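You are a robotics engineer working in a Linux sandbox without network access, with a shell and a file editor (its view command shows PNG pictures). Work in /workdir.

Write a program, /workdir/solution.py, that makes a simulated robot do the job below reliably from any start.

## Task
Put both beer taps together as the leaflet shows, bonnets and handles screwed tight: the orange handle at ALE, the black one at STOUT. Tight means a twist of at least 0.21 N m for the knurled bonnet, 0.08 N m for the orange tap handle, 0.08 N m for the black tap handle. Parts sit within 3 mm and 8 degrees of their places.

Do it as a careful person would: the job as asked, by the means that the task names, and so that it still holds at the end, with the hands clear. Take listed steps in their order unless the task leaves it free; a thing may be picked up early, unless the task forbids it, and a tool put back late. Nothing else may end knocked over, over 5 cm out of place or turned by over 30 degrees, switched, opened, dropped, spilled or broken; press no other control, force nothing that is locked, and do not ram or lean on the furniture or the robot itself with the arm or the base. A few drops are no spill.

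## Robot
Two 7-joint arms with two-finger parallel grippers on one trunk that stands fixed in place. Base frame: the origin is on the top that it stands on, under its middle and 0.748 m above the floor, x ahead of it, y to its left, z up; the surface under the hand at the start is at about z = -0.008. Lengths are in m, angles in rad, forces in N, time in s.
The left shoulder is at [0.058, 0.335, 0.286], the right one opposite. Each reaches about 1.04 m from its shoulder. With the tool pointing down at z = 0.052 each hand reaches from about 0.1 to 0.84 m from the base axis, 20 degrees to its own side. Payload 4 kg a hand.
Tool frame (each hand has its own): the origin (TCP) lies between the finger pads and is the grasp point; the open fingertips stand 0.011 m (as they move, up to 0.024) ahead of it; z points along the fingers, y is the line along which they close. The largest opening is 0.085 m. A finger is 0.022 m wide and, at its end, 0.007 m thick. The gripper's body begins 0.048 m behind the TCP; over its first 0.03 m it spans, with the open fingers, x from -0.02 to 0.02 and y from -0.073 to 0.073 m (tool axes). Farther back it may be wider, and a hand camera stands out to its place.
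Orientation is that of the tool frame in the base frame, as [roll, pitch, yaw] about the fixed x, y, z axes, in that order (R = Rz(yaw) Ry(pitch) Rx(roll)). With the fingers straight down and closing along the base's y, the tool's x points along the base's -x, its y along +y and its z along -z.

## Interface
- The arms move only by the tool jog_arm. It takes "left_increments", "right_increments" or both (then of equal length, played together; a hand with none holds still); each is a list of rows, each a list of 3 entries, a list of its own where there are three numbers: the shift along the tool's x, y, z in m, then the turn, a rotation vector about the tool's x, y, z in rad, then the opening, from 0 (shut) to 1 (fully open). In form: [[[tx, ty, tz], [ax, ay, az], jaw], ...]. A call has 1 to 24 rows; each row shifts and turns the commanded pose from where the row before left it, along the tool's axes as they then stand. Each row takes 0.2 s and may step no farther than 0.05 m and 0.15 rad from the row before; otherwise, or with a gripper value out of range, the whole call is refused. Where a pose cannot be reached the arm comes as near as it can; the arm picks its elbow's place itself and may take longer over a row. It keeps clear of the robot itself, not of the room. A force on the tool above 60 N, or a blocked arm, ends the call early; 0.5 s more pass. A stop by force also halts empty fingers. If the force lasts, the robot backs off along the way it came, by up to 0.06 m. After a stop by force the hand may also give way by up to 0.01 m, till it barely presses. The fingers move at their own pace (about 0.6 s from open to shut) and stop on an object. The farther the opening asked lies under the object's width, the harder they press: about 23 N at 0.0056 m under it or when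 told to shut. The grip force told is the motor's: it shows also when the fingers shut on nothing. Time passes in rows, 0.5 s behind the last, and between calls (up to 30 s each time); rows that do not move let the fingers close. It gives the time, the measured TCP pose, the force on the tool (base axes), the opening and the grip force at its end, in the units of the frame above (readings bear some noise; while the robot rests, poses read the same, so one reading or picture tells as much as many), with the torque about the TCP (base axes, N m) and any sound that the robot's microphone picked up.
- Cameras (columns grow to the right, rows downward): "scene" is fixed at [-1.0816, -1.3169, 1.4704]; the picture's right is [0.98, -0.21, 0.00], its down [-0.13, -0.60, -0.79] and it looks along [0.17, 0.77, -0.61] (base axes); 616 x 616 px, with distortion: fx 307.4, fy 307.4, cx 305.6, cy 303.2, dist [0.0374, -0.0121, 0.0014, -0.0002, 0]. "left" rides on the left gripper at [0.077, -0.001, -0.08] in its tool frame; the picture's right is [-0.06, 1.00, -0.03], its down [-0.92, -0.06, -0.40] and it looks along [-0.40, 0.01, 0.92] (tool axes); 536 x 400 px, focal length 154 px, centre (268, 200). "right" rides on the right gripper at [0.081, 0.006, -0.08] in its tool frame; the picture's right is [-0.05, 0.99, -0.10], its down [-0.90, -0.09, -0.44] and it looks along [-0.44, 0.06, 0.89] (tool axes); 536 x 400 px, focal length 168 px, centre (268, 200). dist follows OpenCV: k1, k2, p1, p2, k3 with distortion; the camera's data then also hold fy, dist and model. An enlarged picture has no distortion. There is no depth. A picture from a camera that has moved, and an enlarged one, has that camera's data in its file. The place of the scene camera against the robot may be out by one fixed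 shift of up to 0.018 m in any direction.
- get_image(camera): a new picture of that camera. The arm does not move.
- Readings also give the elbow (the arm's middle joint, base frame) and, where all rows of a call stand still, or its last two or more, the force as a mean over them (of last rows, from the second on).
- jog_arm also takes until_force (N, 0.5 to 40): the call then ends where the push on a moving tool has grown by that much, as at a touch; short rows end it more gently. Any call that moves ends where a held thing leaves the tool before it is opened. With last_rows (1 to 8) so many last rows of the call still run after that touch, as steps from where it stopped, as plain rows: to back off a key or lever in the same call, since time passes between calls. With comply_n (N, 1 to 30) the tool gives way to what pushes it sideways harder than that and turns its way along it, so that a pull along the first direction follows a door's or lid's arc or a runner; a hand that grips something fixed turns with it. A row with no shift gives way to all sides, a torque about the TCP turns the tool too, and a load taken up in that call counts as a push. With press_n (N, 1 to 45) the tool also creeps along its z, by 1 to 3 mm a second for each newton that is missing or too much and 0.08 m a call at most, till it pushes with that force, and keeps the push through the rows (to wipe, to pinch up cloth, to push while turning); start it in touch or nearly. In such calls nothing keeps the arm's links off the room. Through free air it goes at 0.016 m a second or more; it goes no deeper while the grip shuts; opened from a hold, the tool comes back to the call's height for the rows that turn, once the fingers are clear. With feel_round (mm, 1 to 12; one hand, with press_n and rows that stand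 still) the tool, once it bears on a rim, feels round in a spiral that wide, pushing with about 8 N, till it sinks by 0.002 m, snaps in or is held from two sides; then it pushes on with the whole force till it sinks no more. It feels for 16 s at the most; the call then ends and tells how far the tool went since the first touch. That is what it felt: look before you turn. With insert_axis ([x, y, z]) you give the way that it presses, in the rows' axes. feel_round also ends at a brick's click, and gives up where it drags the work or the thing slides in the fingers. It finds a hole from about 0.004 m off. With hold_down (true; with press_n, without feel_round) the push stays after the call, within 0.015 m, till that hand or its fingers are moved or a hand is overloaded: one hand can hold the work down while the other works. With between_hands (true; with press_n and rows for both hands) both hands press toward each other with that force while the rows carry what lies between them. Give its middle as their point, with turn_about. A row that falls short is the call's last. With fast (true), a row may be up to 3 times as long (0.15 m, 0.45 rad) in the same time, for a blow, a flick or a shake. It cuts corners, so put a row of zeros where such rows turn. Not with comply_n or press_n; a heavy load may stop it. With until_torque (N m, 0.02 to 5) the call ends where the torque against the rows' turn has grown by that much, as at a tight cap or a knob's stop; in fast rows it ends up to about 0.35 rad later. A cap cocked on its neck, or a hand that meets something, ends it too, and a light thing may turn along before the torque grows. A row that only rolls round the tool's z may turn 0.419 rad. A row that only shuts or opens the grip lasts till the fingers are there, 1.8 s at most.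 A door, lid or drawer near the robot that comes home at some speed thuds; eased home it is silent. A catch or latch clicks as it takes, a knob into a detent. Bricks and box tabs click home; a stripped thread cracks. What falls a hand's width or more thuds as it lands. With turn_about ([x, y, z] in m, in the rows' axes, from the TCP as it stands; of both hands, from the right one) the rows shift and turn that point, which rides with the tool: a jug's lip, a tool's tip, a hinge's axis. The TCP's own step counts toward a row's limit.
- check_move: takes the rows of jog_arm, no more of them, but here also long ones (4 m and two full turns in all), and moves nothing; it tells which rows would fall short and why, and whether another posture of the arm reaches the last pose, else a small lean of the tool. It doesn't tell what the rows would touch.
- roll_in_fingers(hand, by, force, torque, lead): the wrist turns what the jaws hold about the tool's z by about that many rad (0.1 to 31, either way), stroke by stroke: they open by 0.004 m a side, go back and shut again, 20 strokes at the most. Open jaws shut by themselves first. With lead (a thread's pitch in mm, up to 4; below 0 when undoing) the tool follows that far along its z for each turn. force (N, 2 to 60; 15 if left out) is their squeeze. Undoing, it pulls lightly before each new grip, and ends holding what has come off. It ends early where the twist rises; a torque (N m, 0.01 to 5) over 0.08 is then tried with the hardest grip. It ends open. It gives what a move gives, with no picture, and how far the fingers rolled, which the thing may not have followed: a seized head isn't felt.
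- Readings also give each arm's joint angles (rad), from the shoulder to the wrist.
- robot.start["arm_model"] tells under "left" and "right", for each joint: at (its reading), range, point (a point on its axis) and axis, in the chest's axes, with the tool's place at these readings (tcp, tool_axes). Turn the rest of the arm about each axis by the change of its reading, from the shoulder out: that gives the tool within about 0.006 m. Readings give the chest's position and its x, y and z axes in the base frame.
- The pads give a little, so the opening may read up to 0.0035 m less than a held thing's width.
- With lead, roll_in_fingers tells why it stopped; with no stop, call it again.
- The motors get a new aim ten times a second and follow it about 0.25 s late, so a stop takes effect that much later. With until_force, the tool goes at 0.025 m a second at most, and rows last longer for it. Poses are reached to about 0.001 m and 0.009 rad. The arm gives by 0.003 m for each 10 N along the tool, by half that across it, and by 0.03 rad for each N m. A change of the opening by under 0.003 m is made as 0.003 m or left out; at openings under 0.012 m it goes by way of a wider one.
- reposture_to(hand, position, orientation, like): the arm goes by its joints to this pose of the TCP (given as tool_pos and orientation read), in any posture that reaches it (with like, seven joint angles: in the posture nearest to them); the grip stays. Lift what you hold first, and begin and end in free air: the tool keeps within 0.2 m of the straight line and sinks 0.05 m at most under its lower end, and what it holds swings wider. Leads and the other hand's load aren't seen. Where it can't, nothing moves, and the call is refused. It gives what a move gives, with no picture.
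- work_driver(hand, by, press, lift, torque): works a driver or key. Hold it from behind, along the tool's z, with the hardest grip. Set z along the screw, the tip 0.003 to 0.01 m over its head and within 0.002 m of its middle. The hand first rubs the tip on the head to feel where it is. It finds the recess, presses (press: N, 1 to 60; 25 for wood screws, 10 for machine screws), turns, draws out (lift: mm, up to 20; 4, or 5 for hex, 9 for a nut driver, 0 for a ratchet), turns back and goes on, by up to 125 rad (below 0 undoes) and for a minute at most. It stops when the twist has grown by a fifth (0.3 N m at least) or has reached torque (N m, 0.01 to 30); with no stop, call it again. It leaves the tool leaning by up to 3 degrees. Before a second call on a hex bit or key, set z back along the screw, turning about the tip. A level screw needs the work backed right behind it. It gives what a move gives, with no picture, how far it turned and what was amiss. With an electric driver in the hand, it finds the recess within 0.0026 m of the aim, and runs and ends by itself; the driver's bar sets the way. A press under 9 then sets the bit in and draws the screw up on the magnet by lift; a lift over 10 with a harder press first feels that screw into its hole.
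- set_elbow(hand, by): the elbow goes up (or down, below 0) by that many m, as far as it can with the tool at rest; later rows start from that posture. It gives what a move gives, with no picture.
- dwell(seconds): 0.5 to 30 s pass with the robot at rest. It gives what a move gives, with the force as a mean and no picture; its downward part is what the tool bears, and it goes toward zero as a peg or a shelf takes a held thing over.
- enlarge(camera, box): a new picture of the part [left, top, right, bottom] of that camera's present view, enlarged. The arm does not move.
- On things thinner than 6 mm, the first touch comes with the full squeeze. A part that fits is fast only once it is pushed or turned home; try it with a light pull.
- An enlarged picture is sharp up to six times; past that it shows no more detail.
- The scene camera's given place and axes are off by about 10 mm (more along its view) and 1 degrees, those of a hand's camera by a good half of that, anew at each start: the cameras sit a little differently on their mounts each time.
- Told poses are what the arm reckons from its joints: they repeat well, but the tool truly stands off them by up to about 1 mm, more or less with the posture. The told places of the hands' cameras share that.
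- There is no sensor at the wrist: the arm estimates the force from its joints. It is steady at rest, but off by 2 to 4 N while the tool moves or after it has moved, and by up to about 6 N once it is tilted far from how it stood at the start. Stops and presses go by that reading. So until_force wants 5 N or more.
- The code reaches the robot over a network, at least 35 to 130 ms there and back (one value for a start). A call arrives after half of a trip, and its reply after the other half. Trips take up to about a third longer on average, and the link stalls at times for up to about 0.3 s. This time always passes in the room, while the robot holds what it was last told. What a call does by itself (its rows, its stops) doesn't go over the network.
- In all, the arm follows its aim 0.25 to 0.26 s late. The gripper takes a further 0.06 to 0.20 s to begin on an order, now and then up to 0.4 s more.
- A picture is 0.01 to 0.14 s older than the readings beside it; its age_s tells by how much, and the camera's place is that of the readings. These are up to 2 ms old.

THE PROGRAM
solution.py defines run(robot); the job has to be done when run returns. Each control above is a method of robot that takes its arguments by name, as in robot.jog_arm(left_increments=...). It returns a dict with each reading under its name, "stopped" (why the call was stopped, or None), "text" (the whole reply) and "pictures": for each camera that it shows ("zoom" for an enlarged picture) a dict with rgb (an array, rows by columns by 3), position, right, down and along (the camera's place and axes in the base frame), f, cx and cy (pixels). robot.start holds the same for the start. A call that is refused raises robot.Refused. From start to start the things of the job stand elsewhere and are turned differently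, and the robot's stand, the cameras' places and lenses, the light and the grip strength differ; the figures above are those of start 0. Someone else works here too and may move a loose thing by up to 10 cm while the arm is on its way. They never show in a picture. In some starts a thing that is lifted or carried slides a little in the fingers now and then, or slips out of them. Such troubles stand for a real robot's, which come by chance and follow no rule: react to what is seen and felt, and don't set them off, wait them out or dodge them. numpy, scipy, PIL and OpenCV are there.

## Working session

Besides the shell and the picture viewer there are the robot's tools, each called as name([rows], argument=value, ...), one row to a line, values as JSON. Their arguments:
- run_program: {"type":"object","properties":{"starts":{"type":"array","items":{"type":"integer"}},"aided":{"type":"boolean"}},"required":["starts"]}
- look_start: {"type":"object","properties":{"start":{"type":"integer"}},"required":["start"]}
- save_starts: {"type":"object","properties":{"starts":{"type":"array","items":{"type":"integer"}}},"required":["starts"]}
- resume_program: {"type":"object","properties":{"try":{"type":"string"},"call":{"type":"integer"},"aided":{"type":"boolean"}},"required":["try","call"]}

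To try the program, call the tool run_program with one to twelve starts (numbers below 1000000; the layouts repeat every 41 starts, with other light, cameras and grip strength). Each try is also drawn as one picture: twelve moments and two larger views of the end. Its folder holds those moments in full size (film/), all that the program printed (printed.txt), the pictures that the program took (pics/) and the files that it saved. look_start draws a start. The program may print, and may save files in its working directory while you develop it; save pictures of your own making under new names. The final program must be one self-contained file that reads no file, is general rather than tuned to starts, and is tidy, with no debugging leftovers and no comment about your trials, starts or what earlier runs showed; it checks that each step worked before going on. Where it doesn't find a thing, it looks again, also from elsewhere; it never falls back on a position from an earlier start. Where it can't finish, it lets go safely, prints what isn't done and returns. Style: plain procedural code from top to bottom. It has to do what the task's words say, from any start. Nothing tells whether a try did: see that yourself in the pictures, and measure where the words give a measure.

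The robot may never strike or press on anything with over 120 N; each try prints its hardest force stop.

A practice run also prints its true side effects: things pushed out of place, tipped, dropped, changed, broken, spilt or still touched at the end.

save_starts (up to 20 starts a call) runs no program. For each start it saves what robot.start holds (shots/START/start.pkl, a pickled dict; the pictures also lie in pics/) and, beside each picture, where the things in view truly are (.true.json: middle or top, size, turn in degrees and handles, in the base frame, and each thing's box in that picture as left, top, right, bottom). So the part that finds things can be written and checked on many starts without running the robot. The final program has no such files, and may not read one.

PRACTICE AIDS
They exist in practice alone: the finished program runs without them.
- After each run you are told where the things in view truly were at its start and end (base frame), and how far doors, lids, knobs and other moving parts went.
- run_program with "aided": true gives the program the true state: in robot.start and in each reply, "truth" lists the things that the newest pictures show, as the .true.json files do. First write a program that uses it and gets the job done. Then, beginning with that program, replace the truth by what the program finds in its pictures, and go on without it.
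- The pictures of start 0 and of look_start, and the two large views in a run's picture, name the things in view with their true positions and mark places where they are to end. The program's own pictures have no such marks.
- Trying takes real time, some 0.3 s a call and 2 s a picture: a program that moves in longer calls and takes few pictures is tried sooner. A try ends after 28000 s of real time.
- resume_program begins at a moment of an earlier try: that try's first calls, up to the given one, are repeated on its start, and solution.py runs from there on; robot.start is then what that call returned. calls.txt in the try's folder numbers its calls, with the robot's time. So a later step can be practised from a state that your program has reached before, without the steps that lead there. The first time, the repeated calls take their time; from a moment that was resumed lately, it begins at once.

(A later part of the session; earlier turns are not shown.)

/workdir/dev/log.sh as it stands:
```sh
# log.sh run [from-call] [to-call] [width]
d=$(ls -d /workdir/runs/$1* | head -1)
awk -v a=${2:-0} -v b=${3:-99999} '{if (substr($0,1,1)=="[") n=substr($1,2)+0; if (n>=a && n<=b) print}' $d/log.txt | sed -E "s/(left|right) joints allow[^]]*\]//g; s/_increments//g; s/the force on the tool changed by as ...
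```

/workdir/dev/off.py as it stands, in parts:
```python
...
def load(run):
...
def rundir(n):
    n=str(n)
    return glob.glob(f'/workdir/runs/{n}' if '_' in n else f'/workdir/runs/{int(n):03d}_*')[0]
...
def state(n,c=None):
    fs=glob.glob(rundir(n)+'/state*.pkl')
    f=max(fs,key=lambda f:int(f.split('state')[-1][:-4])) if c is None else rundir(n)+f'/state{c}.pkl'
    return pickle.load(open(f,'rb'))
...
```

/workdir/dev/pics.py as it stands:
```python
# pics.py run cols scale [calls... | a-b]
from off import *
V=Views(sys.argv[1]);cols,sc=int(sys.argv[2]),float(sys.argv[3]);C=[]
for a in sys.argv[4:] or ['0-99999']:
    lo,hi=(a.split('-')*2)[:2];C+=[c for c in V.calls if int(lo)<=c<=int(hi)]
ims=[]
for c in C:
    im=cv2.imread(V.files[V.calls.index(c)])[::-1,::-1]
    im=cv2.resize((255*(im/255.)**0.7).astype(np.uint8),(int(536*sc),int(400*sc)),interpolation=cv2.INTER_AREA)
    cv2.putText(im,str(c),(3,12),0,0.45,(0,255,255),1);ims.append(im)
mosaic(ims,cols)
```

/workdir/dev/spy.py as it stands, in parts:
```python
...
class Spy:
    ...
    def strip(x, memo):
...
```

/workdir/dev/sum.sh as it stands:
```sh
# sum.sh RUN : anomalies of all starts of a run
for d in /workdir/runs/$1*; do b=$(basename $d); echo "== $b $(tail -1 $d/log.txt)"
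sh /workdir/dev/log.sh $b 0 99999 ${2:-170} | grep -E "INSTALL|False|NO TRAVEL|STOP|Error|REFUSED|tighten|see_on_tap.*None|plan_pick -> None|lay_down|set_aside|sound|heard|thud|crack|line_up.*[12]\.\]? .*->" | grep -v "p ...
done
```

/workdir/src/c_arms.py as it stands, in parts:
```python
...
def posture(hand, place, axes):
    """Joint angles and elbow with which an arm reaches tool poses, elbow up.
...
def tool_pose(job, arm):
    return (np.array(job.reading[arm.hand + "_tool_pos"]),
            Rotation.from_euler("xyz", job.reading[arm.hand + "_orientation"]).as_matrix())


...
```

run_program(starts=[1,2,8,29,30,39])

```text
start 1: the program ran to its end; ended at 1240 s after 628 calls; force stops 0; side effects: none; picture: runs/027_start1/film.png
truly, at the start (base frame, m): brass collar middle [0.316, -0.096, 0.001], turned 175.0 degrees; tap lever middle [0.297, -0.249, 0.035], turned 97.0 degrees; bearing washer middle [0.233, -0.246, 0.026], turned -83.0 degrees; orange tap handle middle [0.391, -0.272, 0.009], turned -138.0 degrees; knurled bonnet middle [0.224, -0.194, 0.01], turned 64.0 degrees; black tap handle middle [0.165, 0.061, 0.009], turned 94.0 degrees; tap leaflet middle [0.537, -0.114, 0.125], turned -94.0 degrees; drying board middle [0.271, -0.3, 0.012], turned -83.0 degrees
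truly, at the end (base frame, m): tap lever middle [0.202, -0.035, 0.095], turned -88.0 degrees; bearing washer middle [0.214, -0.157, 0.094], turned -106.0 degrees; brass collar middle [0.214, -0.157, 0.106], turned -159.0 degrees; tap lever middle [0.214, -0.157, 0.095], turned 92.0 degrees; bearing washer middle [0.202, -0.035, 0.094], turned -73.0 degrees; brass collar middle [0.202, -0.035, 0.106], turned 31.0 degrees; knurled bonnet middle [0.201, -0.035, 0.091], turned -100.0 degrees; orange tap handle middle [0.202, -0.035, 0.167], turned -72.0 degrees; knurled bonnet middle [0.214, -0.157, 0.091], turned -3.0 degrees; black tap handle middle [0.214, -0.157, 0.167], turned -132.0 degrees; drying board middle [0.111, 0.171, 0.012], turned -100.0 degrees
ALE is put together.
STOUT is put together.

start 2: the program ran to its end; ended at 1173 s after 579 calls; force stops 0; side effects: none; picture: runs/027_start2/film.png
truly, at the start (base frame, m): tap lever middle [0.267, 0.329, 0.034], turned 99.0 degrees; bearing washer middle [0.205, 0.33, 0.025], turned -92.0 degrees; brass collar middle [0.338, 0.19, 0.002], turned -140.0 degrees; tap lever middle [0.405, -0.241, 0.034], turned 69.0 degrees; bearing washer middle [0.351, -0.21, 0.025], turned 66.0 degrees; brass collar middle [0.167, -0.195, 0.002], turned 90.0 degrees; knurled bonnet middle [0.232, 0.242, 0.023], turned 35.0 degrees; orange tap handle middle [0.328, -0.377, 0.018], turned -62.0 degrees; knurled bonnet middle [0.175, -0.278, 0.005], turned -141.0 degrees; black tap handle middle [0.416, 0.15, 0.009], turned 126.0 degrees; tap leaflet middle [0.606, -0.128, 0.136], turned -101.0 degrees; drying board middle [0.36, -0.273, 0.012], turned -110.0 degrees; drying board middle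 [0.243, 0.279, 0.012], turned -81.0 degrees
truly, at the end (base frame, m): tap lever middle [0.289, -0.081, 0.092], turned 81.0 degrees; bearing washer middle [0.289, -0.08, 0.09], turned -127.0 degrees; brass collar middle [0.289, -0.081, 0.102], turned -158.0 degrees; tap lever middle [0.3, 0.037, 0.092], turned 81.0 degrees; bearing washer middle [0.3, 0.037, 0.09], turned 91.0 degrees; brass collar middle [0.3, 0.037, 0.102], turned 135.0 degrees; knurled bonnet middle [0.299, 0.037, 0.088], turned 149.0 degrees; orange tap handle middle [0.3, 0.037, 0.161], turned -62.0 degrees; knurled bonnet middle [0.289, -0.081, 0.088], turned -103.0 degrees; black tap handle middle [0.289, -0.081, 0.161], turned -133.0 degrees; drying board middle [0.36, -0.273, 0.012], turned -110.0 degrees; tap leaflet middle [0.606, -0.128, 0.136], turned -101.0 degrees
ALE is put together.
STOUT is put together.

start 8: the program ran to its end; ended at 318 s after 206 calls; force stops 0; side effects: none; picture: runs/027_start8/film.png
truly, at the start (base frame, m): tap lever middle [0.283, 0.372, 0.035], turned 89.0 degrees; bearing washer middle [0.225, 0.383, 0.027], turned 86.0 degrees; brass collar middle [0.468, 0.314, 0.004], turned -114.0 degrees; tap lever middle [0.225, -0.115, 0.035], turned -84.0 degrees; bearing washer middle [0.166, -0.118, 0.027], turned 112.0 degrees; brass collar middle [0.401, -0.222, 0.004], turned 77.0 degrees; knurled bonnet middle [0.228, 0.328, 0.025], turned -115.0 degrees; orange tap handle middle [0.288, -0.208, 0.022], turned 42.0 degrees; knurled bonnet middle [0.101, -0.157, 0.007], turned -68.0 degrees; black tap handle middle [0.324, 0.194, 0.014], turned 130.0 degrees; tap leaflet middle [0.586, 0.115, 0.13], turned -100.0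 degrees; drying board middle [0.253, 0.328, 0.014], turned -91.0 degrees; drying board middle [0.205, -0.164, 0.014], turned -78.0 degrees
truly, at the end (base frame, m): tap lever middle [0.333, 0.116, 0.091], turned 80.0 degrees; bearing washer middle [0.225, 0.382, 0.027], turned 86.0 degrees; brass collar middle [0.468, 0.314, 0.004], turned -114.0 degrees; tap lever middle [0.34, 0.037, 0.01], turned -51.0 degrees; bearing washer middle [0.166, -0.118, 0.027], turned 112.0 degrees; brass collar middle [0.401, -0.222, 0.004], turned 77.0 degrees; knurled bonnet middle [0.228, 0.328, 0.025], turned -115.0 degrees; orange tap handle middle [0.288, -0.208, 0.022], turned 42.0 degrees; knurled bonnet middle [0.101, -0.157, 0.007], turned -68.0 degrees; black tap handle middle [0.324, 0.194, 0.014], turned 130.0 degrees; drying board middle [0.253, 0.328, 0.014], turned -91.0 degrees; tap leaflet middle [0.586, 0.115, 0.13], turned -100.0 degrees; drying board middle [0.205, -0.164, 0.014], turned -78.0 degrees
Traceback (most recent call last):
  File "solution.py", line 1773, in run
    test(job)
    ~~~~^^^^^
  File "solution.py", line 1835, in test
    if job.taps or learn_bench(job): assemble(job)
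                                     ~~~~~~~~^^^^^
  File "solution.py", line 1684, in assemble
    if not install(job, tap, tap.handle if step == "handle" else step):
           ~~~~~~~^^^^^^^^^^^^^^^^^^^^^^^^^^^^^^^^^^^^^^^^^^^^^^^^^^^^
  File "solution.py", line 1829, in install
    return _install(job, tap, kind)
  File "solution.py", line 1639, in install
    arm = fetch(job, tap, kind, attempt)
  File "solution.py", line 1832, in fetch
    if attempt > globals().get('MAX_ATTEMPT', 9): raise RuntimeError('too many attempts')
                                                  ^^^^^^^^^^^^^^^^^^^^^^^^^^^^^^^^^^^^^^^
RuntimeError: too many attempts

start 29: the program ran to its end; ended at 1635 s after 844 calls; force stops 0; side effects: none; picture: runs/027_start29/film.png
truly, at the start (base frame, m): tap lever middle [0.332, 0.24, 0.03], turned 85.0 degrees; bearing washer middle [0.277, 0.252, 0.022], turned -111.0 degrees; brass collar middle [0.39, 0.196, 0.0], turned -14.0 degrees; tap lever middle [0.345, -0.187, 0.03], turned 95.0 degrees; bearing washer middle [0.289, -0.183, 0.022], turned 115.0 degrees; brass collar middle [0.291, -0.358, 0.0], turned 85.0 degrees; knurled bonnet middle [0.175, 0.258, 0.003], turned -154.0 degrees; orange tap handle middle [0.349, -0.232, 0.023], turned -65.0 degrees; knurled bonnet middle [0.266, -0.122, 0.006], turned -57.0 degrees; black tap handle middle [0.356, 0.215, 0.023], turned -116.0 degrees; tap leaflet middle [0.573, -0.144, 0.131], turned -90.0 degrees; drying board middle [0.321, -0.232, 0.009], turned -85.0 degrees; drying board middle [0.3, 0.198, 0.009], turned -95.0 degrees
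truly, at the end (base frame, m): bearing washer middle [0.295, -0.064, 0.082], turned -175.0 degrees; brass collar middle [0.294, -0.064, 0.092], turned -55.0 degrees; tap lever middle [0.295, 0.044, 0.083], turned 86.0 degrees; bearing washer middle [0.295, 0.044, 0.082], turned 132.0 degrees; brass collar middle [0.295, 0.044, 0.092], turned -164.0 degrees; knurled bonnet middle [0.294, -0.065, 0.079], turned 71.0 degrees; orange tap handle middle [0.295, 0.044, 0.147], turned -129.0 degrees; knurled bonnet middle [0.295, 0.044, 0.079], turned -128.0 degrees; black tap handle middle [0.295, -0.065, 0.147], turned -122.0 degrees; drying board middle [0.322, -0.231, 0.009], turned -86.0 degrees; tap leaflet middle [0.573, -0.144, 0.131], turned -90.0 degrees
ALE is put together.
STOUT is put together.

start 30: the program ran to its end; ended at 1258 s after 613 calls; force stops 0; side effects: none; picture: runs/027_start30/film.png
truly, at the start (base frame, m): tap lever middle [0.278, 0.307, 0.033], turned 96.0 degrees; bearing washer middle [0.216, 0.311, 0.025], turned -73.0 degrees; brass collar middle [0.259, 0.007, 0.006], turned -128.0 degrees; tap lever middle [0.255, -0.216, 0.033], turned 86.0 degrees; bearing washer middle [0.194, -0.202, 0.025], turned -90.0 degrees; brass collar middle [0.171, -0.28, 0.019], turned 50.0 degrees; knurled bonnet middle [0.214, 0.238, 0.023], turned 78.0 degrees; orange tap handle middle [0.417, -0.306, 0.008], turned 2.0 degrees; knurled bonnet middle [0.246, -0.14, 0.007], turned -67.0 degrees; black tap handle middle [0.287, 0.128, 0.019], turned -147.0 degrees; tap leaflet middle [0.607, 0.051, 0.133], turned -94.0 degrees; drying board middle [0.253, 0.258, 0.011], turned -84.0 degrees; drying board middle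 [0.221, -0.26, 0.011], turned -94.0 degrees
truly, at the end (base frame, m): tap lever middle [0.29, -0.078, 0.091], turned 85.0 degrees; bearing washer middle [0.289, -0.078, 0.09], turned -114.0 degrees; brass collar middle [0.29, -0.078, 0.101], turned -98.0 degrees; tap lever middle [0.291, 0.04, 0.091], turned 85.0 degrees; bearing washer middle [0.291, 0.04, 0.09], turned -60.0 degrees; brass collar middle [0.291, 0.04, 0.101], turned 82.0 degrees; knurled bonnet middle [0.291, 0.04, 0.088], turned 17.0 degrees; orange tap handle middle [0.291, 0.04, 0.161], turned 68.0 degrees; knurled bonnet middle [0.289, -0.078, 0.088], turned -95.0 degrees; black tap handle middle [0.29, -0.078, 0.161], turned 61.0 degrees; drying board middle [0.253, 0.258, 0.011], turned -84.0 degrees; tap leaflet middle [0.607, 0.051, 0.133], turned -94.0 degrees
ALE is put together.
STOUT is put together.

start 39: the program ran to its end; ended at 1197 s after 642 calls; force stops 0; side effects: none; picture: runs/027_start39/film.png
truly, at the start (base frame, m): tap lever middle [0.24, 0.03, 0.029], turned -171.0 degrees; bearing washer middle [0.239, -0.029, 0.02], turned 24.0 degrees; brass collar middle [0.647, -0.064, -0.003], turned 129.0 degrees; tap lever middle [0.74, 0.094, 0.029], turned -148.0 degrees; brass collar middle [0.166, 0.131, -0.003], turned 106.0 degrees; knurled bonnet middle [0.277, 0.021, 0.018], turned -141.0 degrees; orange tap handle middle [0.129, -0.06, 0.004], turned -127.0 degrees; knurled bonnet middle [0.289, 0.085, 0.001], turned 48.0 degrees; black tap handle middle [0.701, -0.095, 0.004], turned -63.0 degrees; tap leaflet middle [0.462, -0.282, 0.128], turned -178.0 degrees; drying board middle [0.288, 0.008, 0.007], turned 9.0 degrees
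truly, at the end (base frame, m): brass collar middle [0.447, 0.028, 0.093], turned 123.0 degrees; tap lever middle [0.447, 0.029, 0.084], turned 179.0 degrees; bearing washer middle [0.447, 0.028, 0.083], turned 175.0 degrees; knurled bonnet middle [0.56, 0.034, 0.08], turned -47.0 degrees; orange tap handle middle [0.56, 0.034, 0.15], turned 37.0 degrees; knurled bonnet middle [0.447, 0.028, 0.08], turned 124.0 degrees; black tap handle middle [0.447, 0.029, 0.15], turned 174.0 degrees; drying board middle [0.289, 0.008, 0.007], turned 9.0 degrees
ALE is put together.
STOUT is put together.
```

```bash
cd /workdir; sh dev/sum.sh 027
```

```text
== 027_start1 [628 1240 cpu142] CHECKPOINT 628 end
  #INSTALL ALE
[352 699] > grasp -> False 
[376 715] > inspect left <collar p [ 89. -127.6 1.8] z [ 0. -0. 1.] score 0.85 seen 7.3> -> False 
 [.13 .14 .35 .4] grip 42 [.46 .56] grip 41 [.17 .22] grip 42 [.34 .33] grip 42
== 027_start2 [579 1173 cpu75] CHECKPOINT 579 end
  #INSTALL STOUT
[194 280] > NO TRAVEL grasp right [0.227 0.3243 0.1372] [0.2045 0.3293 0.1017] [ 0. 0. -1.]
[194 280] > grasp -> False 
[203 286] > NO TRAVEL grasp right [0.1823 0.2122 0.1364] [0.2045 0.3292 0.1017] [ 0. -0. -1.]
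[203 286] > grasp -> False 
  #INSTALL STOUT
[307 510] > NO TRAVEL grasp left [ 0.1186 -0.1502 0.1241] [ 0.1744 -0.2792 0.0802] [ 0. -0. -1.]
[307 510] > grasp -> False 
 [.1 .08 .28 .31] grip 30 [.35 .24 .15 .16 -.01 .33] grip 30 [.35 .45] grip 30 [.25 .29] grip 30
== 027_start29 [844 1635 cpu172] CHECKPOINT 844 end
  #INSTALL STOUT
[394 779] > tighten right -> False [0.19, 0.16, 0.08, 0.0, 0.17, 0.17, 0.2, 0.14, 0.08, 0.03, 0.18, 0.2, 0.17, 0.13, 0.06, 0.03, 0.21, 0.16, 0.12, 0.1, 0.04, 0.1] grip 21
[412 809] > STOP twist start_thread stopped in row 3 (right hand): the torque grew by the amount asked
  #INSTALL STOUT
[546 1008] > lay_down right -> None 
[582 1047] > set_aside [1] -> None 
[607 1102] > lay_down left -> None 
[643 1131] > set_aside [1] -> None 
[667 1159] > inspect left <collar p [160.2 117.7 14.8] z [ 0.975 0.223 -0.021] score 0.60 seen 1.0> -> False 
 [.19 .14 .11 .02 .16 .2 .14 .13 .08 .03 .24 .18 .18 .1 .08 .1 .22] grip 21 [.23 .19 .13 .07 .1 .33 .23 .13 .08 .02 .18 .2 .21] grip 20 [.2 .2] grip 21 [.25 .22] grip 21
== 027_start30 [613 1258 cpu115] CHECKPOINT 613 end
  #INSTALL STOUT
[328 536] > STOP twist start_thread stopped in row 7 (left hand): the torque grew by the amount asked
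  #INSTALL STOUT
[579 1080] > STOP twist start_thread stopped in row 4 (left hand): the torque grew by the amount asked
 [.26 .42] grip 38 [.33 .13 .09 .27] grip 38 [.15 .31] grip 38 [.27 .28] grip 38
== 027_start39 [642 1196 cpu100] CHECKPOINT 642 end
  #INSTALL ALE
[241 328] > STOP move pick stopped in row 7 (left hand): the held thing left the tool
[268 357] > grasp -> False 
[296 381] > inspect right <bonnet p [276.2 22.5 16.9] z [-0. 0. 1.] score 0.71 seen 6.7> -> False 
[321 427] > STOP twist start_thread stopped in row 5 (right hand): the torque grew by the amount asked
[336 449] > STOP twist start_thread stopped in row 5 (right hand): the torque grew by the amount asked
  #INSTALL ALE
[468 780] > STOP travel travel stopped in row 8 (right hand): the arm was blocked (upper arm on something outside)
[468 780] > NO TRAVEL park right [ 0.3562 -0.134 0.2963] [ 0.33 -0.22 0.39] [ 0. 0. -1.]
[537 900] > STOP twist start_thread stopped in row 14 (right hand): the torque grew by the amount asked
 [.39 .43] grip 38 [.09 .36 .31] grip 38 [.21 .22] grip 38 [.12 .21 .22] grip 38
== 027_start8 [206 318 cpu56] CHECKPOINT 206 end
  #INSTALL ALE
[156 248] > see_on_tap left ALE lever -> None None
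  #INSTALL STOUT
[206 318] > plan_pick -> None 
[206 318] > set_aside [0] -> None 
[206 318] > plan_pick -> None 
[206 318] > plan_pick -> None 
[206 318] > set_aside [0] -> None 
[206 318] > plan_pick -> None 
[206 318] > plan_pick -> None 
[206 318] > set_aside [0] -> None 
[206 318] > plan_pick -> None 
[206 318] > plan_pick -> None 
[206 318] > set_aside [0] -> None 
[206 318] > plan_pick -> None 
 if attempt > globals().get(MAX_ATTEMPT, 9): raise RuntimeError(too many attempts)
RuntimeError: too many attempts
```

```bash
cd /workdir; sh dev/log.sh 027_start8 96 180 230 | grep -v "^ \(board\|.*handle\|washer\|collar\|bonnet\)" | head -60; echo; sh dev/log.sh 027_start39 462 472 300
```

```text
[97 157] . {right: 24} p [0.3362, -0.2214, 0.3879] F [0.4, 0.0, 0.1] M [0.14, 0.07, 0.01] gap 0.0851 0.0 | 
[98 158] . {right: 4} p [0.3298, -0.2205, 0.3889] F [-1.0, -0.1, 0.2] M [0.24, -0.29, -0.12] gap 0.0851 0.0 | 
[99 161] . reposture_to {hand: right, position: [0.31, -0.33, 0.7], like: [0.0, -0.402, 0.0, 1.075, -0.0, 1.683, -0.0], orientation: [3.142, -0.785, 0.0]} p [0.3095, -0.3302, 0.7006] F [-0.9, -2.3, 0.3] M [0.5, 0.02, -0.14] gap 0.
[100 163] . reposture_to {hand: left, position: [0.33, 0.22, 0.39], like: [0.387, -0.054, -0.0, 1.645, 0.0, 1.55, 0.0], orientation: [3.142, 0.0, -0.387]} p [0.3295, 0.2197, 0.3893] F [0.4, 1.2, 2.6] M [-0.26, 0.31, 0.07] gap 0.08
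[102 167] . {left: 13} p [0.2556, -0.0085, 0.1623] F [0.5, -0.3, 2.3] M [-0.18, 0.21, -0.17] gap 0.0851 0.1 | 
[105 169] . {left: 8} p [0.1284, -0.0397, 0.1627] F [2.1, 1.5, 0.7] M [-0.31, 0.4, -0.14] gap 0.0851 0.0 | 
[106 169] > inspect left <lever p [ 223.9 -116.5 36.6] z [ 0. -0. 1.] score 0.49 seen 4.3> -> True 
[106 169] > plan_pick -> left <lever p [ 223.9 -116.5 36.6] z [ 0. -0. 1.] score 0.49 seen 4.3> <grip p [ 224. -117. 65.] z [-0. 0. -1.] gap 22 cost 0.00> 
[108 172] . {left: 8} p [0.225, -0.1162, 0.1207] F [-0.2, -0.5, 1.6] M [-0.34, 0.24, -0.16] gap 0.0217 0.0 | 
[109 172] fit grasp lever moved [0.3 0. 0. ] turn [-0.1 0.2 0. ] score 0.60 seen 1.00
[110 176] . {left: 9, until_force: 8} p [0.224, -0.117, 0.0649] F [1.0, -0.4, 2.2] M [-0.15, 0.16, 0.08] gap 0.0217 0.1 | 
[111 177] . {left: 2} p [0.2241, -0.117, 0.0651] F [1.2, -0.6, 2.4] M [-0.13, 0.19, 0.05] gap 0.0076 34.9 | 
[111 177] > grasp -> True 
[112 179] . {left: 9} p [0.2243, -0.1164, 0.12] F [0.0, 0.5, -1.0] M [-0.25, 0.07, -0.32] gap 0.0076 34.3 | 
[113 179] fit see_load lever moved [-0.1 0.1 -0.4] turn [ 0.2 -1.3 -0. ] score 0.35 seen 0.97
[113 179] fit see_load lever moved [ 1.1 0.1 -0. ] turn [0.1 0.7 0. ] score 0.36 seen 0.98
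[113 179] fit see_load lever moved [1.2 0.1 0.1] turn [-0. 0.7 0. ] score 0.35 seen 0.97
[113 179] fit see_load lever moved [1.1 0.1 0. ] turn [-0.1 0.7 0. ] score 0.36 seen 1.00
[113 179] fit see_load lever moved [ 1.3 0.1 -0.3] turn [0.3 0.6 0. ] score 0.37 seen 0.89
[113 179] fit see_load lever moved [-0.2 0.2 -0.6] turn [ 0.1 -2. 0. ] score 0.36 seen 0.88
[113 179] > pick -> True 
[115 182] . {left: 11} p [0.3319, 0.1186, 0.1796] F [0.5, -1.6, 0.3] M [0.1, 0.09, -0.21] gap 0.0076 35.1 | 
[116 182] fit see_load lever moved [0.4 0. 0. ] turn [0.1 0.2 0. ] score 0.32 seen 0.87
[116 182] fit see_load lever moved [-0.7 -0. 0.1] turn [ 0.1 -0.2 0. ] score 0.30 seen 0.93
[116 182] fit see_load lever moved [-0.8 0. 0. ] turn [-0.2 -0.3 -0. ] score 0.30 seen 0.95
[116 182] fit see_load lever moved [1. 0.1 0.4] turn [-0.2 1.8 0. ] score 0.29 seen 0.98
[116 182] fit see_load lever moved [-0.1 -0. 0. ] turn [0.3 1.7 0.1] score 0.33 seen 0.88
[116 182] fit see_load lever moved [ 0.5 -0. 0. ] turn [0.4 0.2 0.1] score 0.30 seen 0.90
[116 182] fit line_up neck moved [-0.2 -0.1 -0. ] turn [-0. -0. -0.] score 0.56 seen 1.00
[117 184] . {left: 6} p [0.332, 0.12, 0.1476] F [0.3, -0.1, 2.4] M [-0.01, 0.23, 0.03] gap 0.0076 34.9 | 
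[118 185] . {left: 2} p [0.332, 0.1207, 0.1474] F [0.1, -0.2, 2.5] M [0.06, 0.14, -0.08] gap 0.0076 34.8 | 
[119 186] . {left: 2} p [0.3319, 0.1208, 0.146] F [1.2, -0.3, 3.5] M [-0.02, 0.27, -0.09] gap 0.0076 35.3 | 
[120 187] . {left: 2} p [0.3327, 0.1195, 0.1472] F [1.0, 0.2, 1.3] M [-0.09, 0.45, -0.22] gap 0.0076 34.8 | 
[120 187] > line_up left ALE [0. 0. 0.] -> True (<lever p [-2.2 0.1 27.9] z [ 0.258 0.01 -0.966] score 0.60 seen 1.0>, rise 28.4)
[121 188] . {left: 16, until_force: 6} p [0.3325, 0.1194, 0.1447] F [1.3, 0.4, 2.5] M [-0.06, 0.44, -0.09] gap 0.0076 34.9 | stopped in row 4 (left hand): TOUCH
[122 190] . {left: 5} p [0.3322, 0.1197, 0.1746] F [0.4, 0.0, 0.3] M [-0.01, 0.17, -0.38] gap 0.0076 34.4 | 
[124 192] . {left: 5} p [0.3322, 0.1205, 0.179] F [0.5, -0.1, -0.7] M [-0.09, 0.29, -0.02] gap 0.0076 35.1 | 
[125 192] fit see_load lever moved [ 0.8 0. -0.2] turn [-0. 1.1 0. ] score 0.32 seen 0.88
[125 192] fit see_load lever moved [ 0.9 0. -0.3] turn [-0. 1.2 0. ] score 0.32 seen 0.91
[125 192] fit see_load lever moved [0.3 0. 0.1] turn [-0.2 0.6 -0. ] score 0.32 seen 0.90
[125 192] fit see_load lever moved [-0.3 0. -0.1] turn [-0.2 -1.1 -0. ] score 0.32 seen 0.93
[125 192] fit see_load lever moved [ 0.5 -0. -0.2] turn [ 0.3 -0.7 0.1] score 0.28 seen 0.91
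[125 192] fit see_load lever moved [-0.2 -0.1 -0. ] turn [0.3 0. 0.1] score 0.25 seen 0.93
[125 192] fit line_up neck moved [-0.3 -0.1 -0.1] turn [-0. 0. -0.] score 0.46 seen 0.68
[126 194] . {left: 5} p [0.3318, 0.1167, 0.1515] F [-0.6, -0.1, 3.7] M [0.02, 0.05, -0.08] gap 0.0076 35.1 | 
[127 194] . {left: 2} p [0.3319, 0.1175, 0.1514] F [-0.4, 0.5, 2.8] M [-0.23, 0.16, 0.01] gap 0.0076 34.8 | 
[127 194] > line_up left ALE [0. 0. 0.] -> True (<lever p [-2. 0. 31.9] z [ 0.129 0.006 -0.992] score 0.60 seen 1.0>, rise 28.2)
[128 196] . {left: 16, until_force: 6} p [0.3317, 0.1178, 0.1456] F [0.4, -0.1, 3.8] M [0.08, 0.28, 0.0] gap 0.0076 35.1 | stopped in row 5 (left hand): TOUCH
[129 198] . {left: 5} p [0.3319, 0.1175, 0.1756] F [0.5, 1.5, -0.2] M [-0.26, 0.25, -0.3] gap 0.0076 34.8 | 
[131 199] . {left: 5} p [0.3318, 0.1165, 0.1835] F [-0.3, 0.3, -0.6] M [-0.1, 0.16, -0.3] gap 0.0076 34.9 | 
[132 199] fit see_load lever moved [ 0.2 -0.3 -0.1] turn [0.1 0.8 0. ] score 0.26 seen 0.89
[132 199] fit see_load lever moved [ 0.4 -0.3 0. ] turn [-0.2 -0.1 -0. ] score 0.20 seen 0.88
[132 199] fit see_load lever moved [ 0.6 -0.3 0. ] turn [-0.1 -0.2 0. ] score 0.19 seen 0.88
[132 199] fit see_load lever moved [ 1.3 -0.2 -0. ] turn [-0.2 0.4 0. ] score 0.22 seen 0.89
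[132 199] fit see_load lever moved [ 0.7 -0.4 0.2] turn [0.3 0.5 0.1] score 0.24 seen 0.90
[132 199] fit see_load lever moved [-0.3 -0.4 0.1] turn [0.3 0.5 0.1] score 0.26 seen 0.90
[132 199] fit line_up neck moved [-0. -0.1 -0. ] turn [-0. -0. -0.] score 0.57 seen 1.00
[133 201] . {left: 5} p [0.3323, 0.1195, 0.1551] F [-0.1, 0.7, 2.0] M [-0.08, 0.18, -0.07] gap 0.0076 34.5 | 
[134 202] . {left: 2} p [0.3315, 0.1185, 0.1549] F [0.5, 0.6, 2.3] M [-0.07, 0.26, -0.22] gap 0.0076 35.0 | 
[135 203] . {left: 2} p [0.3322, 0.1195, 0.1559] F [0.7, -0.3, 0.4] M [-0.02, 0.24, -0.09] gap 0.0076 34.3 | 

[462 773] . {right: 9} p [0.4778, 0.1087, 0.1985] F [-2.3, 0.9, 0.5] M [-0.21, -0.4, 0.27] gap 0.0291 0.2 | 
[465 775] . {right: 9} p [0.3879, -0.0471, 0.1977] F [-1.2, 1.8, 1.1] M [-0.31, -0.3, 0.18] gap 0.0291 0.0 | 
[466 775] > see_on_tap right STOUT collar -> <collar p [446.4 28.1 91.9] z [ 0.004 -0.004 1. ] score 0.71 seen 1.7> rise -1.9 off [-0.5 0.2]
[466 775] CHECKPOINT 466 INSTALL ALE orange handle
[466 775] > plan_pick -> left <orange handle p [129.5 -61.6 4.1] z [-0.736 0.676 0.035] score 0.56 seen 3.8> <grip p [139. -70. 21.] z [-0.03 0.02 -1. ] gap 34 cost 0.38> 
[466 775] > plan_pick -> left <orange handle p [129.5 -61.6 4.1] z [-0.736 0.676 0.035] score 0.56 seen 3.8> <grip p [139. -70. 21.] z [-0.03 0.02 -1. ] gap 34 cost 0.38> 
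[468 780] . {right: 14} p [0.3562, -0.134, 0.2963] F [-1.6, 0.3, -0.3] M [-0.16, -0.38, 0.17] gap 0.0291 0.1 | the right upper arm leant on something, up to 39 N stops so far: 1 stopped in row 8 (right hand): the arm was blocked (upper arm on something outside)
[468 780] > STOP travel travel stopped in row 8 (right hand): the arm was blocked (upper arm on something outside)
[468 780] > NO TRAVEL park right [ 0.3562 -0.134 0.2963] [ 0.33 -0.22 0.39] [ 0. 0. -1.]
[469 784] . reposture_to {hand: right, position: [0.31, -0.33, 0.7], like: [0.0, -0.402, 0.0, 1.075, -0.0, 1.683, -0.0], orientation: [3.142, -0.785, 0.0]} p [0.3095, -0.33, 0.7006] F [-1.8, 3.1, 0.2] M [-0.15, -0.25, -0.19] gap 0.0291 0.1 | stops so far: 1
[470 786] . reposture_to {hand: left, position: [0.33, 0.22, 0.39], like: [0.387, -0.054, -0.0, 1.645, 0.0, 1.55, 0.0], orientation: [3.142, 0.0, -0.387]} p [0.3298, 0.2198, 0.3894] F [1.1, 0.5, 0.0] M [0.0, 0.06, -0.07] gap 0.0423 0.0 | stops so far: 1
[472 789] . {left: 13} p [0.1665, 0.0428, 0.1237] F [-0.1, 0.7, -1.8] M [-0.1, -0.13, -0.28] gap 0.0423 0.1 | stops so far: 1
```

```bash
cd /workdir/dev && python3 pics.py 027_start8 3 0.8 109 113 116 125 132 139; sed -n '464,470p' ../runs/027_start39/calls.txt | cut -c1-200; ls ../runs/027_start39/film
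```

```text
464 773.0 s check_move
465 775.4 s jog_arm
466 775.4 s enlarge
467 776.5 s check_move
468 779.5 s jog_arm
469 783.8 s reposture_to
470 786.0 s reposture_to
00_0s.png
01_32s.png
02_76s.png
03_104s.png
04_184s.png
05_232s.png
06_324s.png
07_414s.png
08_619s.png
09_784s.png
10_1051s.png
11_1197s.png
```

View /workdir/v.png

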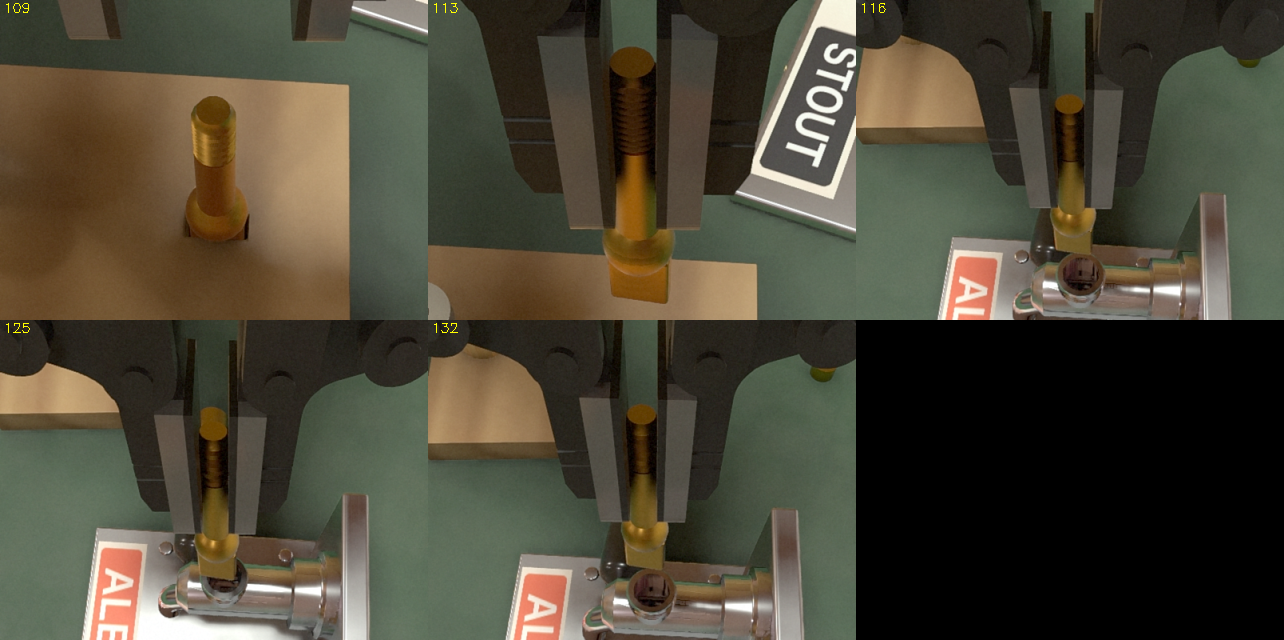

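View /workdir/runs/027_start39/film.png

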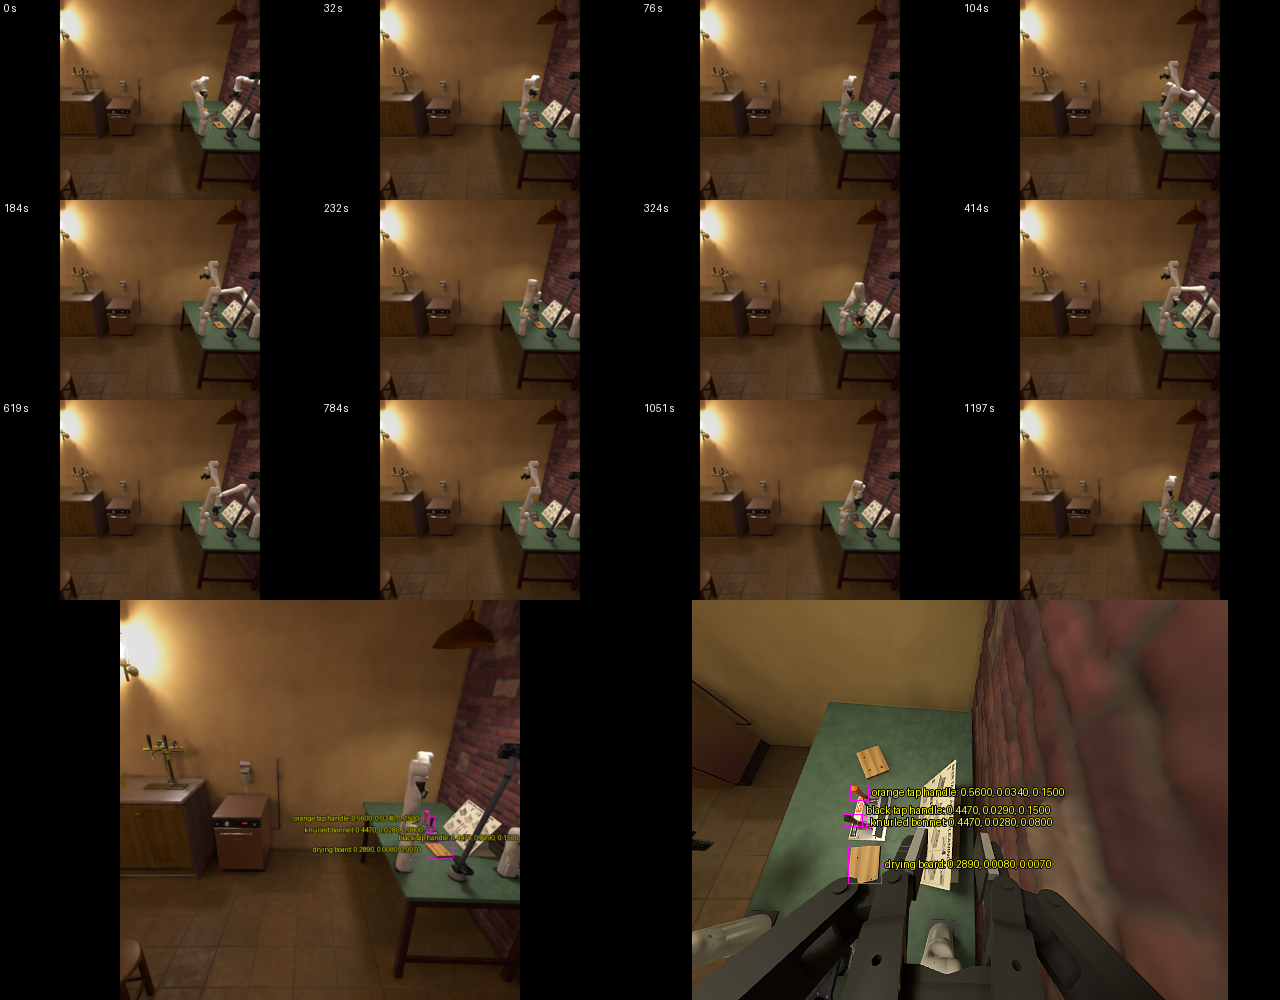

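```bash
cd /workdir/dev && cat > q.py <<'E'
from off import *
for run in ('027_start39','027_start2','027_start1'):
  print(run)
  for c in sorted(int(f.split('state')[-1][:-4]) for f in glob.glob(rundir(run)+'/state*.pkl')):
    job=state(run,c)
    for arm in job.arms.values():
        if not arm.parked:
            q,e=posture(arm.hand,*tool_pose(job,arm));E=np.array(job.reading[arm.hand+'_elbow'])
            print(c,arm.hand[0],tool_pose(job,arm)[0].round(2),'elbow',E.round(2),'dev',(E-e).round(2),np.array(job.reading[arm.hand+'_joint angles']).round(1))
print(state('027_start39').keep_out[1])
print(pickle.load(open('/workdir/shots/0/start.pkl','rb'))['arm_model']['right'])
E
python3 q.py; cd ..; grep -h "fit see_load" runs/027*/log.txt | python3 -c "
import sys,re
for l in sys.stdin:
    v=[float(x) for x in re.search(r'moved \[(.*?)\]',l).group(1).split()];s=float(re.search(r'score (\S+)',l).group(1))
    if (max(map(abs,v))>1.2 or s<0.42) and 'lever' not in l: print(l.strip())
"; grep -h "fit see_load lever" runs/027_start{1,2,29,30,39}/log.txt | sed 's/.*score//' | tr '\n' ' '
```

```text
027_start39
102 r [ 0.13 -0.07  0.33] elbow [ 0.06 -0.37  0.7 ] dev [ 0.01 -0.   -0.  ] [ 1.3 -0.1  0.   1.9  0.   1.4 -2. ]
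134 r [ 0.59 -0.06  0.19] elbow [ 0.34 -0.22  0.58] dev [ 0.01 -0.03 -0.  ] [ 0.4  0.8 -0.2  1.1  0.1  1.3 -0.2]
167 l [0.48 0.11 0.19] elbow [0.25 0.25 0.65] dev [ 0.    0.01 -0.  ] [ 0.4  0.5 -0.   1.6  0.   1.1 -0.1]
195 l [ 0.51 -0.04  0.19] elbow [0.3  0.17 0.6 ] dev [ 0.02  0.02 -0.  ] [ 0.6  0.7 -0.1  1.2  0.1  1.3 -0.1]
227 l [0.48 0.11 0.19] elbow [0.25 0.25 0.66] dev [ 0.01  0.01 -0.  ] [ 0.4  0.5 -0.1  1.6  0.   1.  -0.2]
351 r [0.51 0.1  0.18] elbow [ 0.38 -0.19  0.52] dev [ 0.1  -0.08 -0.05] [ 0.4  1.  -0.9  0.9  0.8  1.5 -0.5]
408 r [0.48 0.11 0.18] elbow [ 0.38 -0.19  0.52] dev [ 0.11 -0.08 -0.06] [ 0.4  1.  -1.   1.   0.8  1.5 -1.6]
437 r [0.5 0.1 0.2] elbow [ 0.4 -0.2  0.5] dev [ 0.11 -0.08 -0.07] [ 0.4  1.  -1.1  0.9  0.9  1.6 -0.5]
466 r [ 0.39 -0.05  0.2 ] elbow [ 0.31 -0.33  0.63] dev [ 0.12 -0.1  -0.05] [ 0.   0.6 -1.1  1.7  0.6  1.2 -2. ]
552 r [0.51 0.1  0.25] elbow [ 0.32 -0.15  0.56] dev [ 0.04 -0.04 -0.01] [ 0.6  0.9 -0.4  0.8  0.3  1.6 -0.2]
642 l [0.33 0.22 0.39] elbow [0.04 0.34 0.71] dev [0.   0.01 0.  ] [ 0.5 -0.1  0.1  1.6  0.   1.6  0. ]
027_start2
95 r [ 0.44 -0.29  0.33] elbow [ 0.13 -0.29  0.7 ] dev [-0.    0.03 -0.  ] [ 0.6  0.2  0.6  1.6 -0.1  1.4 -2.1]
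124 r [0.24 0.11 0.19] elbow [ 0.18 -0.16  0.65] dev [ 0.04 -0.02 -0.  ] [ 1.   0.5 -0.3  1.6  0.2  1.1 -0.6]
156 r [ 0.23 -0.01  0.19] elbow [ 0.15 -0.25  0.69] dev [ 0.04 -0.02 -0.  ] [ 0.8  0.3 -0.4  1.9  0.1  0.9 -0.5]
185 r [0.24 0.11 0.19] elbow [ 0.18 -0.16  0.65] dev [ 0.04 -0.02 -0.  ] [ 1.   0.5 -0.3  1.6  0.2  1.1 -0.6]
235 r [ 0.23 -0.15  0.19] elbow [ 0.08 -0.32  0.71] dev [ 0. -0. -0.] [ 0.8  0.  -0.   2.3 -0.   0.8 -1.5]
297 r [0.33 0.13 0.19] elbow [ 0.29 -0.17  0.6 ] dev [ 0.1  -0.05 -0.03] [ 0.6  0.7 -0.7  1.4  0.5  1.2 -1.8]
365 l [0.27 0.01 0.19] elbow [0.24 0.28 0.66] dev [ 0.11  0.06 -0.02] [ 0.3  0.5 -0.9  1.9  0.4  1.   1.4]
395 l [0.32 0.13 0.21] elbow [0.13 0.29 0.7 ] dev [0.01 0.01 0.  ] [ 0.6  0.2 -0.1  2.   0.   0.9 -0.3]
427 l [0.31 0.01 0.21] elbow [0.16 0.23 0.68] dev [ 0.02  0.01 -0.  ] [ 0.8  0.3 -0.1  1.8  0.1  1.  -0.6]
506 l [0.21 0.07 0.26] elbow [0.08 0.32 0.71] dev [ 0.01  0.01 -0.  ] [ 0.8  0.1 -0.3  2.   0.   1.1  0.7]
579 r [ 0.33 -0.22  0.39] elbow [ 0.05 -0.37  0.71] dev [ 0.01 -0.03 -0.  ] [ 1.2 -0.1  0.8  1.7  0.1  1.6 -0.1]
027_start1
96 r [ 0.19 -0.35  0.34] elbow [-0.08 -0.19  0.66] dev [ 0.04  0.1  -0.01] [-0.8 -0.5 -0.3  2.1 -0.1  1.5 -1.5]
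123 r [0.14 0.03 0.2 ] elbow [ 0.21 -0.23  0.67] dev [ 0.12 -0.01 -0.02] [ 0.6  0.4 -1.   1.9  0.4  1.  -1.1]
155 r [ 0.27 -0.22  0.2 ] elbow [ 0.05 -0.34  0.71] dev [ 0. -0.  0.] [ 0.1 -0.  -0.4  2.2 -0.   0.9 -2.9]
187 l [ 0.13 -0.11  0.2 ] elbow [0.13 0.16 0.67] dev [ 0.04  0.01 -0.  ] [ 1.2  0.4 -0.3  1.7  0.1  1.1 -0.8]
221 r [ 0.27 -0.22  0.2 ] elbow [ 0.06 -0.34  0.71] dev [ 0.   -0.01  0.  ] [ 0.6 -0.   0.1  2.3  0.   0.9 -2.9]
283 r [ 0.14 -0.1   0.2 ] elbow [ 0.06 -0.34  0.71] dev [ 0. -0.  0.] [ 0.6  0.  -0.6  2.2  0.   0.9 -1.9]
343 l [ 0.11 -0.14  0.2 ] elbow [0.14 0.14 0.65] dev [ 0.06  0.   -0.01] [ 1.2  0.5 -0.4  1.6  0.2  1.1  0.1]
407 l [ 0.13 -0.11  0.22] elbow [0.1  0.17 0.67] dev [ 0.02  0.   -0.  ] [ 1.3  0.4 -0.1  1.6  0.   1.1 -0.7]
477 r [ 0.15 -0.09  0.21] elbow [ 0.07 -0.33  0.71] dev [ 0.01 -0.    0.  ] [ 1.2  0.   0.   2.2 -0.   1.  -0.5]
550 l [ 0.25 -0.09  0.28] elbow [0.14 0.18 0.67] dev [ 0.01  0.   -0.  ] [ 1.1  0.4 -0.   1.4  0.   1.3  1.3]
628 l [0.33 0.22 0.39] elbow [0.04 0.34 0.71] dev [-0. -0.  0.] [ 0.1 -0.1 -0.2  1.6 -0.   1.5  0. ]
(array([ 0.0169, -0.6013,  0.7   ]), array([[ 0.0281,  0.9996,  0.    ],
       [-0.9996,  0.0281, -0.    ],
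       [-0.    , -0.    ,  1.    ]]), array([0.15, 1.5 , 0.8 ]), False)
{'at': [0.10996, 0.40753, -0.57997, 1.53135, 0.22969, 1.27095, 2.42147], 'range': [[-3.05433, 3.05433], [-2.19911, 2.19911], [-3.05433, 3.05433], [0.03491, 2.53073], [-3.05433, 3.05433], [-2.04204, 2.04204], [-3.05433, 3.05433]], 'point': [[0.06, -0.33, -0.1283], [0.0606, -0.3353, 0.0], [0.1442, -0.3325, 0.1932], [0.2233, -0.3184, 0.3877], [0.3692, -0.1821, 0.3276], [0.4452, -0.1152, 0.2963], [0.4451, -0.1151, 0.1289]], 'axis': [[0.0, 0.0, 1.0], [-0.1097, 0.994, 0.0], [-0.394, -0.0435, -0.9181], [-0.5918, 0.7762, 0.2172], [-0.7182, -0.6302, 0.2951], [-0.6596, 0.7516, -0.0003], [-0.0005, 0.0, 1.0]], 'slides': [False, False, False, False, False, False, False], 'tcp': [0.4452, -0.1151, -0.0132], 'tool_axes': [[-1.0, -0.0001, -0.0005], [-0.0001, 1.0, 0.0], [0.0005, 0.0, -1.0]]}
[174 278 cpu51]    fit see_load washer moved [0.2 0.5 0.3] turn [ 0.2 -0.1  0. ] score 0.39 seen 0.92
[174 278 cpu51]    fit see_load washer moved [-0.1  0.5  0. ] turn [ 0.1 -1.4 -0. ] score 0.30 seen 0.92
[174 278 cpu51]    fit see_load washer moved [0.1 0.5 0. ] turn [0.1 3.6 0. ] score 0.32 seen 0.93
[177 281 cpu51]    fit see_load washer moved [ 0.7 -0.1  0.2] turn [ 0.2 -1.  -0. ] score 0.34 seen 0.92
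[177 281 cpu51]    fit see_load washer moved [-0.6  0.  -0.4] turn [ 0.2  3.9 -0. ] score 0.30 seen 0.96
[177 281 cpu52]    fit see_load washer moved [ 0.3  0.  -0.5] turn [-0.  -1.5 -0. ] score 0.35 seen 0.93
[414 728 cpu66]    fit see_load collar moved [-2.4 -0.1 -0.3] turn [-0.3  1.5  0. ] score 0.49 seen 0.85
[414 728 cpu66]    fit see_load collar moved [-2.6 -0.2 -0.3] turn [-0.2 -6.8 -0. ] score 0.50 seen 0.87
[414 728 cpu66]    fit see_load collar moved [-0.8 -0.2  0. ] turn [-0.1 -3.1 -0. ] score 0.24 seen 0.89
[175 260 cpu49]    fit see_load washer moved [ 0.6 -0.5  0.4] turn [ 0.  -1.5  0. ] score 0.35 seen 0.97
[175 260 cpu49]    fit see_load washer moved [-0.2 -0.  -0.2] turn [-0.3  6.9  0. ] score 0.32 seen 0.94
[175 260 cpu49]    fit see_load washer moved [ 0.5 -0.5 -0.1] turn [ 0.  -0.7  0. ] score 0.34 seen 0.96
[178 263 cpu49]    fit see_load washer moved [-0.1 -0.3  0.2] turn [ 0.1 -0.8 -0. ] score 0.37 seen 0.91
[178 263 cpu49]    fit see_load washer moved [-0.2 -0.3 -0. ] turn [ 0.2 -8.7 -0.1] score 0.36 seen 0.91
[178 263 cpu49]    fit see_load washer moved [-0.3 -0.2 -0.1] turn [-0.1  0.5 -0. ] score 0.30 seen 0.93
[209 308 cpu51]    fit see_load washer moved [ 0.1 -0.2  0. ] turn [ 0.  -0.7  0. ] score 0.32 seen 0.90
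[209 308 cpu52]    fit see_load washer moved [ 0.3 -0.6  0.3] turn [ 0.4 -3.6 -0.2] score 0.33 seen 0.88
[209 308 cpu52]    fit see_load washer moved [ 0.1 -0.1  0. ] turn [ 0.1  3.7 -0. ] score 0.30 seen 0.92
[683 1183 cpu165]    fit see_load collar moved [ 0.6 -0.4 -0.1] turn [-0.1 -2.4  0. ] score 0.25 seen 0.88
[683 1183 cpu165]    fit see_load collar moved [-2.1 -0.4 -0. ] turn [ 0.5  1.2 -0.1] score 0.33 seen 0.86
[683 1183 cpu165]    fit see_load collar moved [ 0.2 -0.4  0.1] turn [ 0.1 -0.8  0. ] score 0.23 seen 0.88
[735 1255 cpu166]    fit see_load orange handle moved [-1.1  0.3  1.4] turn [-1.5  0.6 -0. ] score 0.60 seen 1.00
[212 306 cpu46]    fit see_load washer moved [-0.4  0.1  0.8] turn [ 0.1  1.  -0. ] score 0.31 seen 1.00
[212 306 cpu46]    fit see_load washer moved [0.3 0.1 0.1] turn [0.1 1.  0. ] score 0.34 seen 1.00
[215 310 cpu46]    fit see_load washer moved [ 0.9 -0.2  0.6] turn [-0.2  0.4 -0. ] score 0.37 seen 1.00
[215 310 cpu46]    fit see_load washer moved [-1.3 -0.2  0.5] turn [0.1 5.2 0. ] score 0.33 seen 1.00
[215 310 cpu46]    fit see_load washer moved [-0.1 -0.2  0.1] turn [ 0.1 -2.7  0. ] score 0.35 seen 1.00
[429 736 cpu85]    fit see_load orange handle moved [-0.5  0.1 -0.6] turn [-0.   0.2 -0.1] score 0.29 seen 0.92
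[429 736 cpu85]    fit see_load orange handle moved [-1.7 -0.3 -0.6] turn [ 0.  -4.4 -0.5] score 0.32 seen 0.89
[429 736 cpu86]    fit see_load orange handle moved [-1.4  0.2 -0.2] turn [ 0.  -5.6 -0.1] score 0.44 seen 0.93
[446 765 cpu86]    fit see_load orange handle moved [ 1.9 -0.2 -1. ] turn [ 1.2  0.3 -0. ] score 0.59 seen 0.98
[564 1060 cpu113]    fit see_load black handle moved [ 0.5 -0.7 -1.3] turn [ 1.3  0.  -0. ] score 0.66 seen 1.00
[490 811 cpu93]    fit see_load orange handle moved [ 0.1  0.4 -1.2] turn [ 0.   1.2 -0. ] score 0.29 seen 0.90
[490 811 cpu93]    fit see_load orange handle moved [ 0.8 -0.   0.1] turn [0.  2.  0.2] score 0.24 seen 0.87
[490 811 cpu93]    fit see_load orange handle moved [-3.   0.1 -0.7] turn [ 0.  -6.5  0.3] score 0.51 seen 0.97
[506 840 cpu93]    fit see_load orange handle moved [ 1.6 -0.1  0. ] turn [ 0.4  0.3 -0. ] score 0.50 seen 1.00
 0.60 seen 0.80  0.46 seen 0.80  0.56 seen 0.75  0.45 seen 0.73  0.44 seen 0.97  0.39 seen 0.97  0.31 seen 0.79  0.24 seen 0.76  0.29 seen 0.80  0.22 seen 0.83  0.26 seen 0.97  0.41 seen 0.98  0.32 seen 0.94  0.31 seen 0.94  0.32 seen 0.95  0.34 seen 0.85  0.34 seen 0.98  0.44 seen 0.86  0.42 seen 0.98  0.42 seen 0.81  0.28 seen 0.82  0.29 seen 0.76  0.21 seen 0.86  0.36 seen 0.75  0.34 seen 0.83  0.47 seen 0.76  0.40 seen 0.74  0.27 seen 0.81  0.26 seen 0.78  0.25 seen 0.82  0.32 seen 0.73  0.27 seen 0.80  0.42 seen 0.74  0.35 seen 0.77  0.37 seen 0.73  0.34 seen 0.81  0.29 seen 0.78  0.32 seen 0.83  0.44 seen 0.72  0.55 seen 0.78  0.49 seen 0.76  0.44 seen 0.77  0.48 seen 0.75  0.41 seen 0.81  0.31 seen 0.89  0.25 seen 0.83  0.34 seen 0.82  0.34 seen 0.95  0.33 seen 0.99  0.42 seen 0.78 
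```

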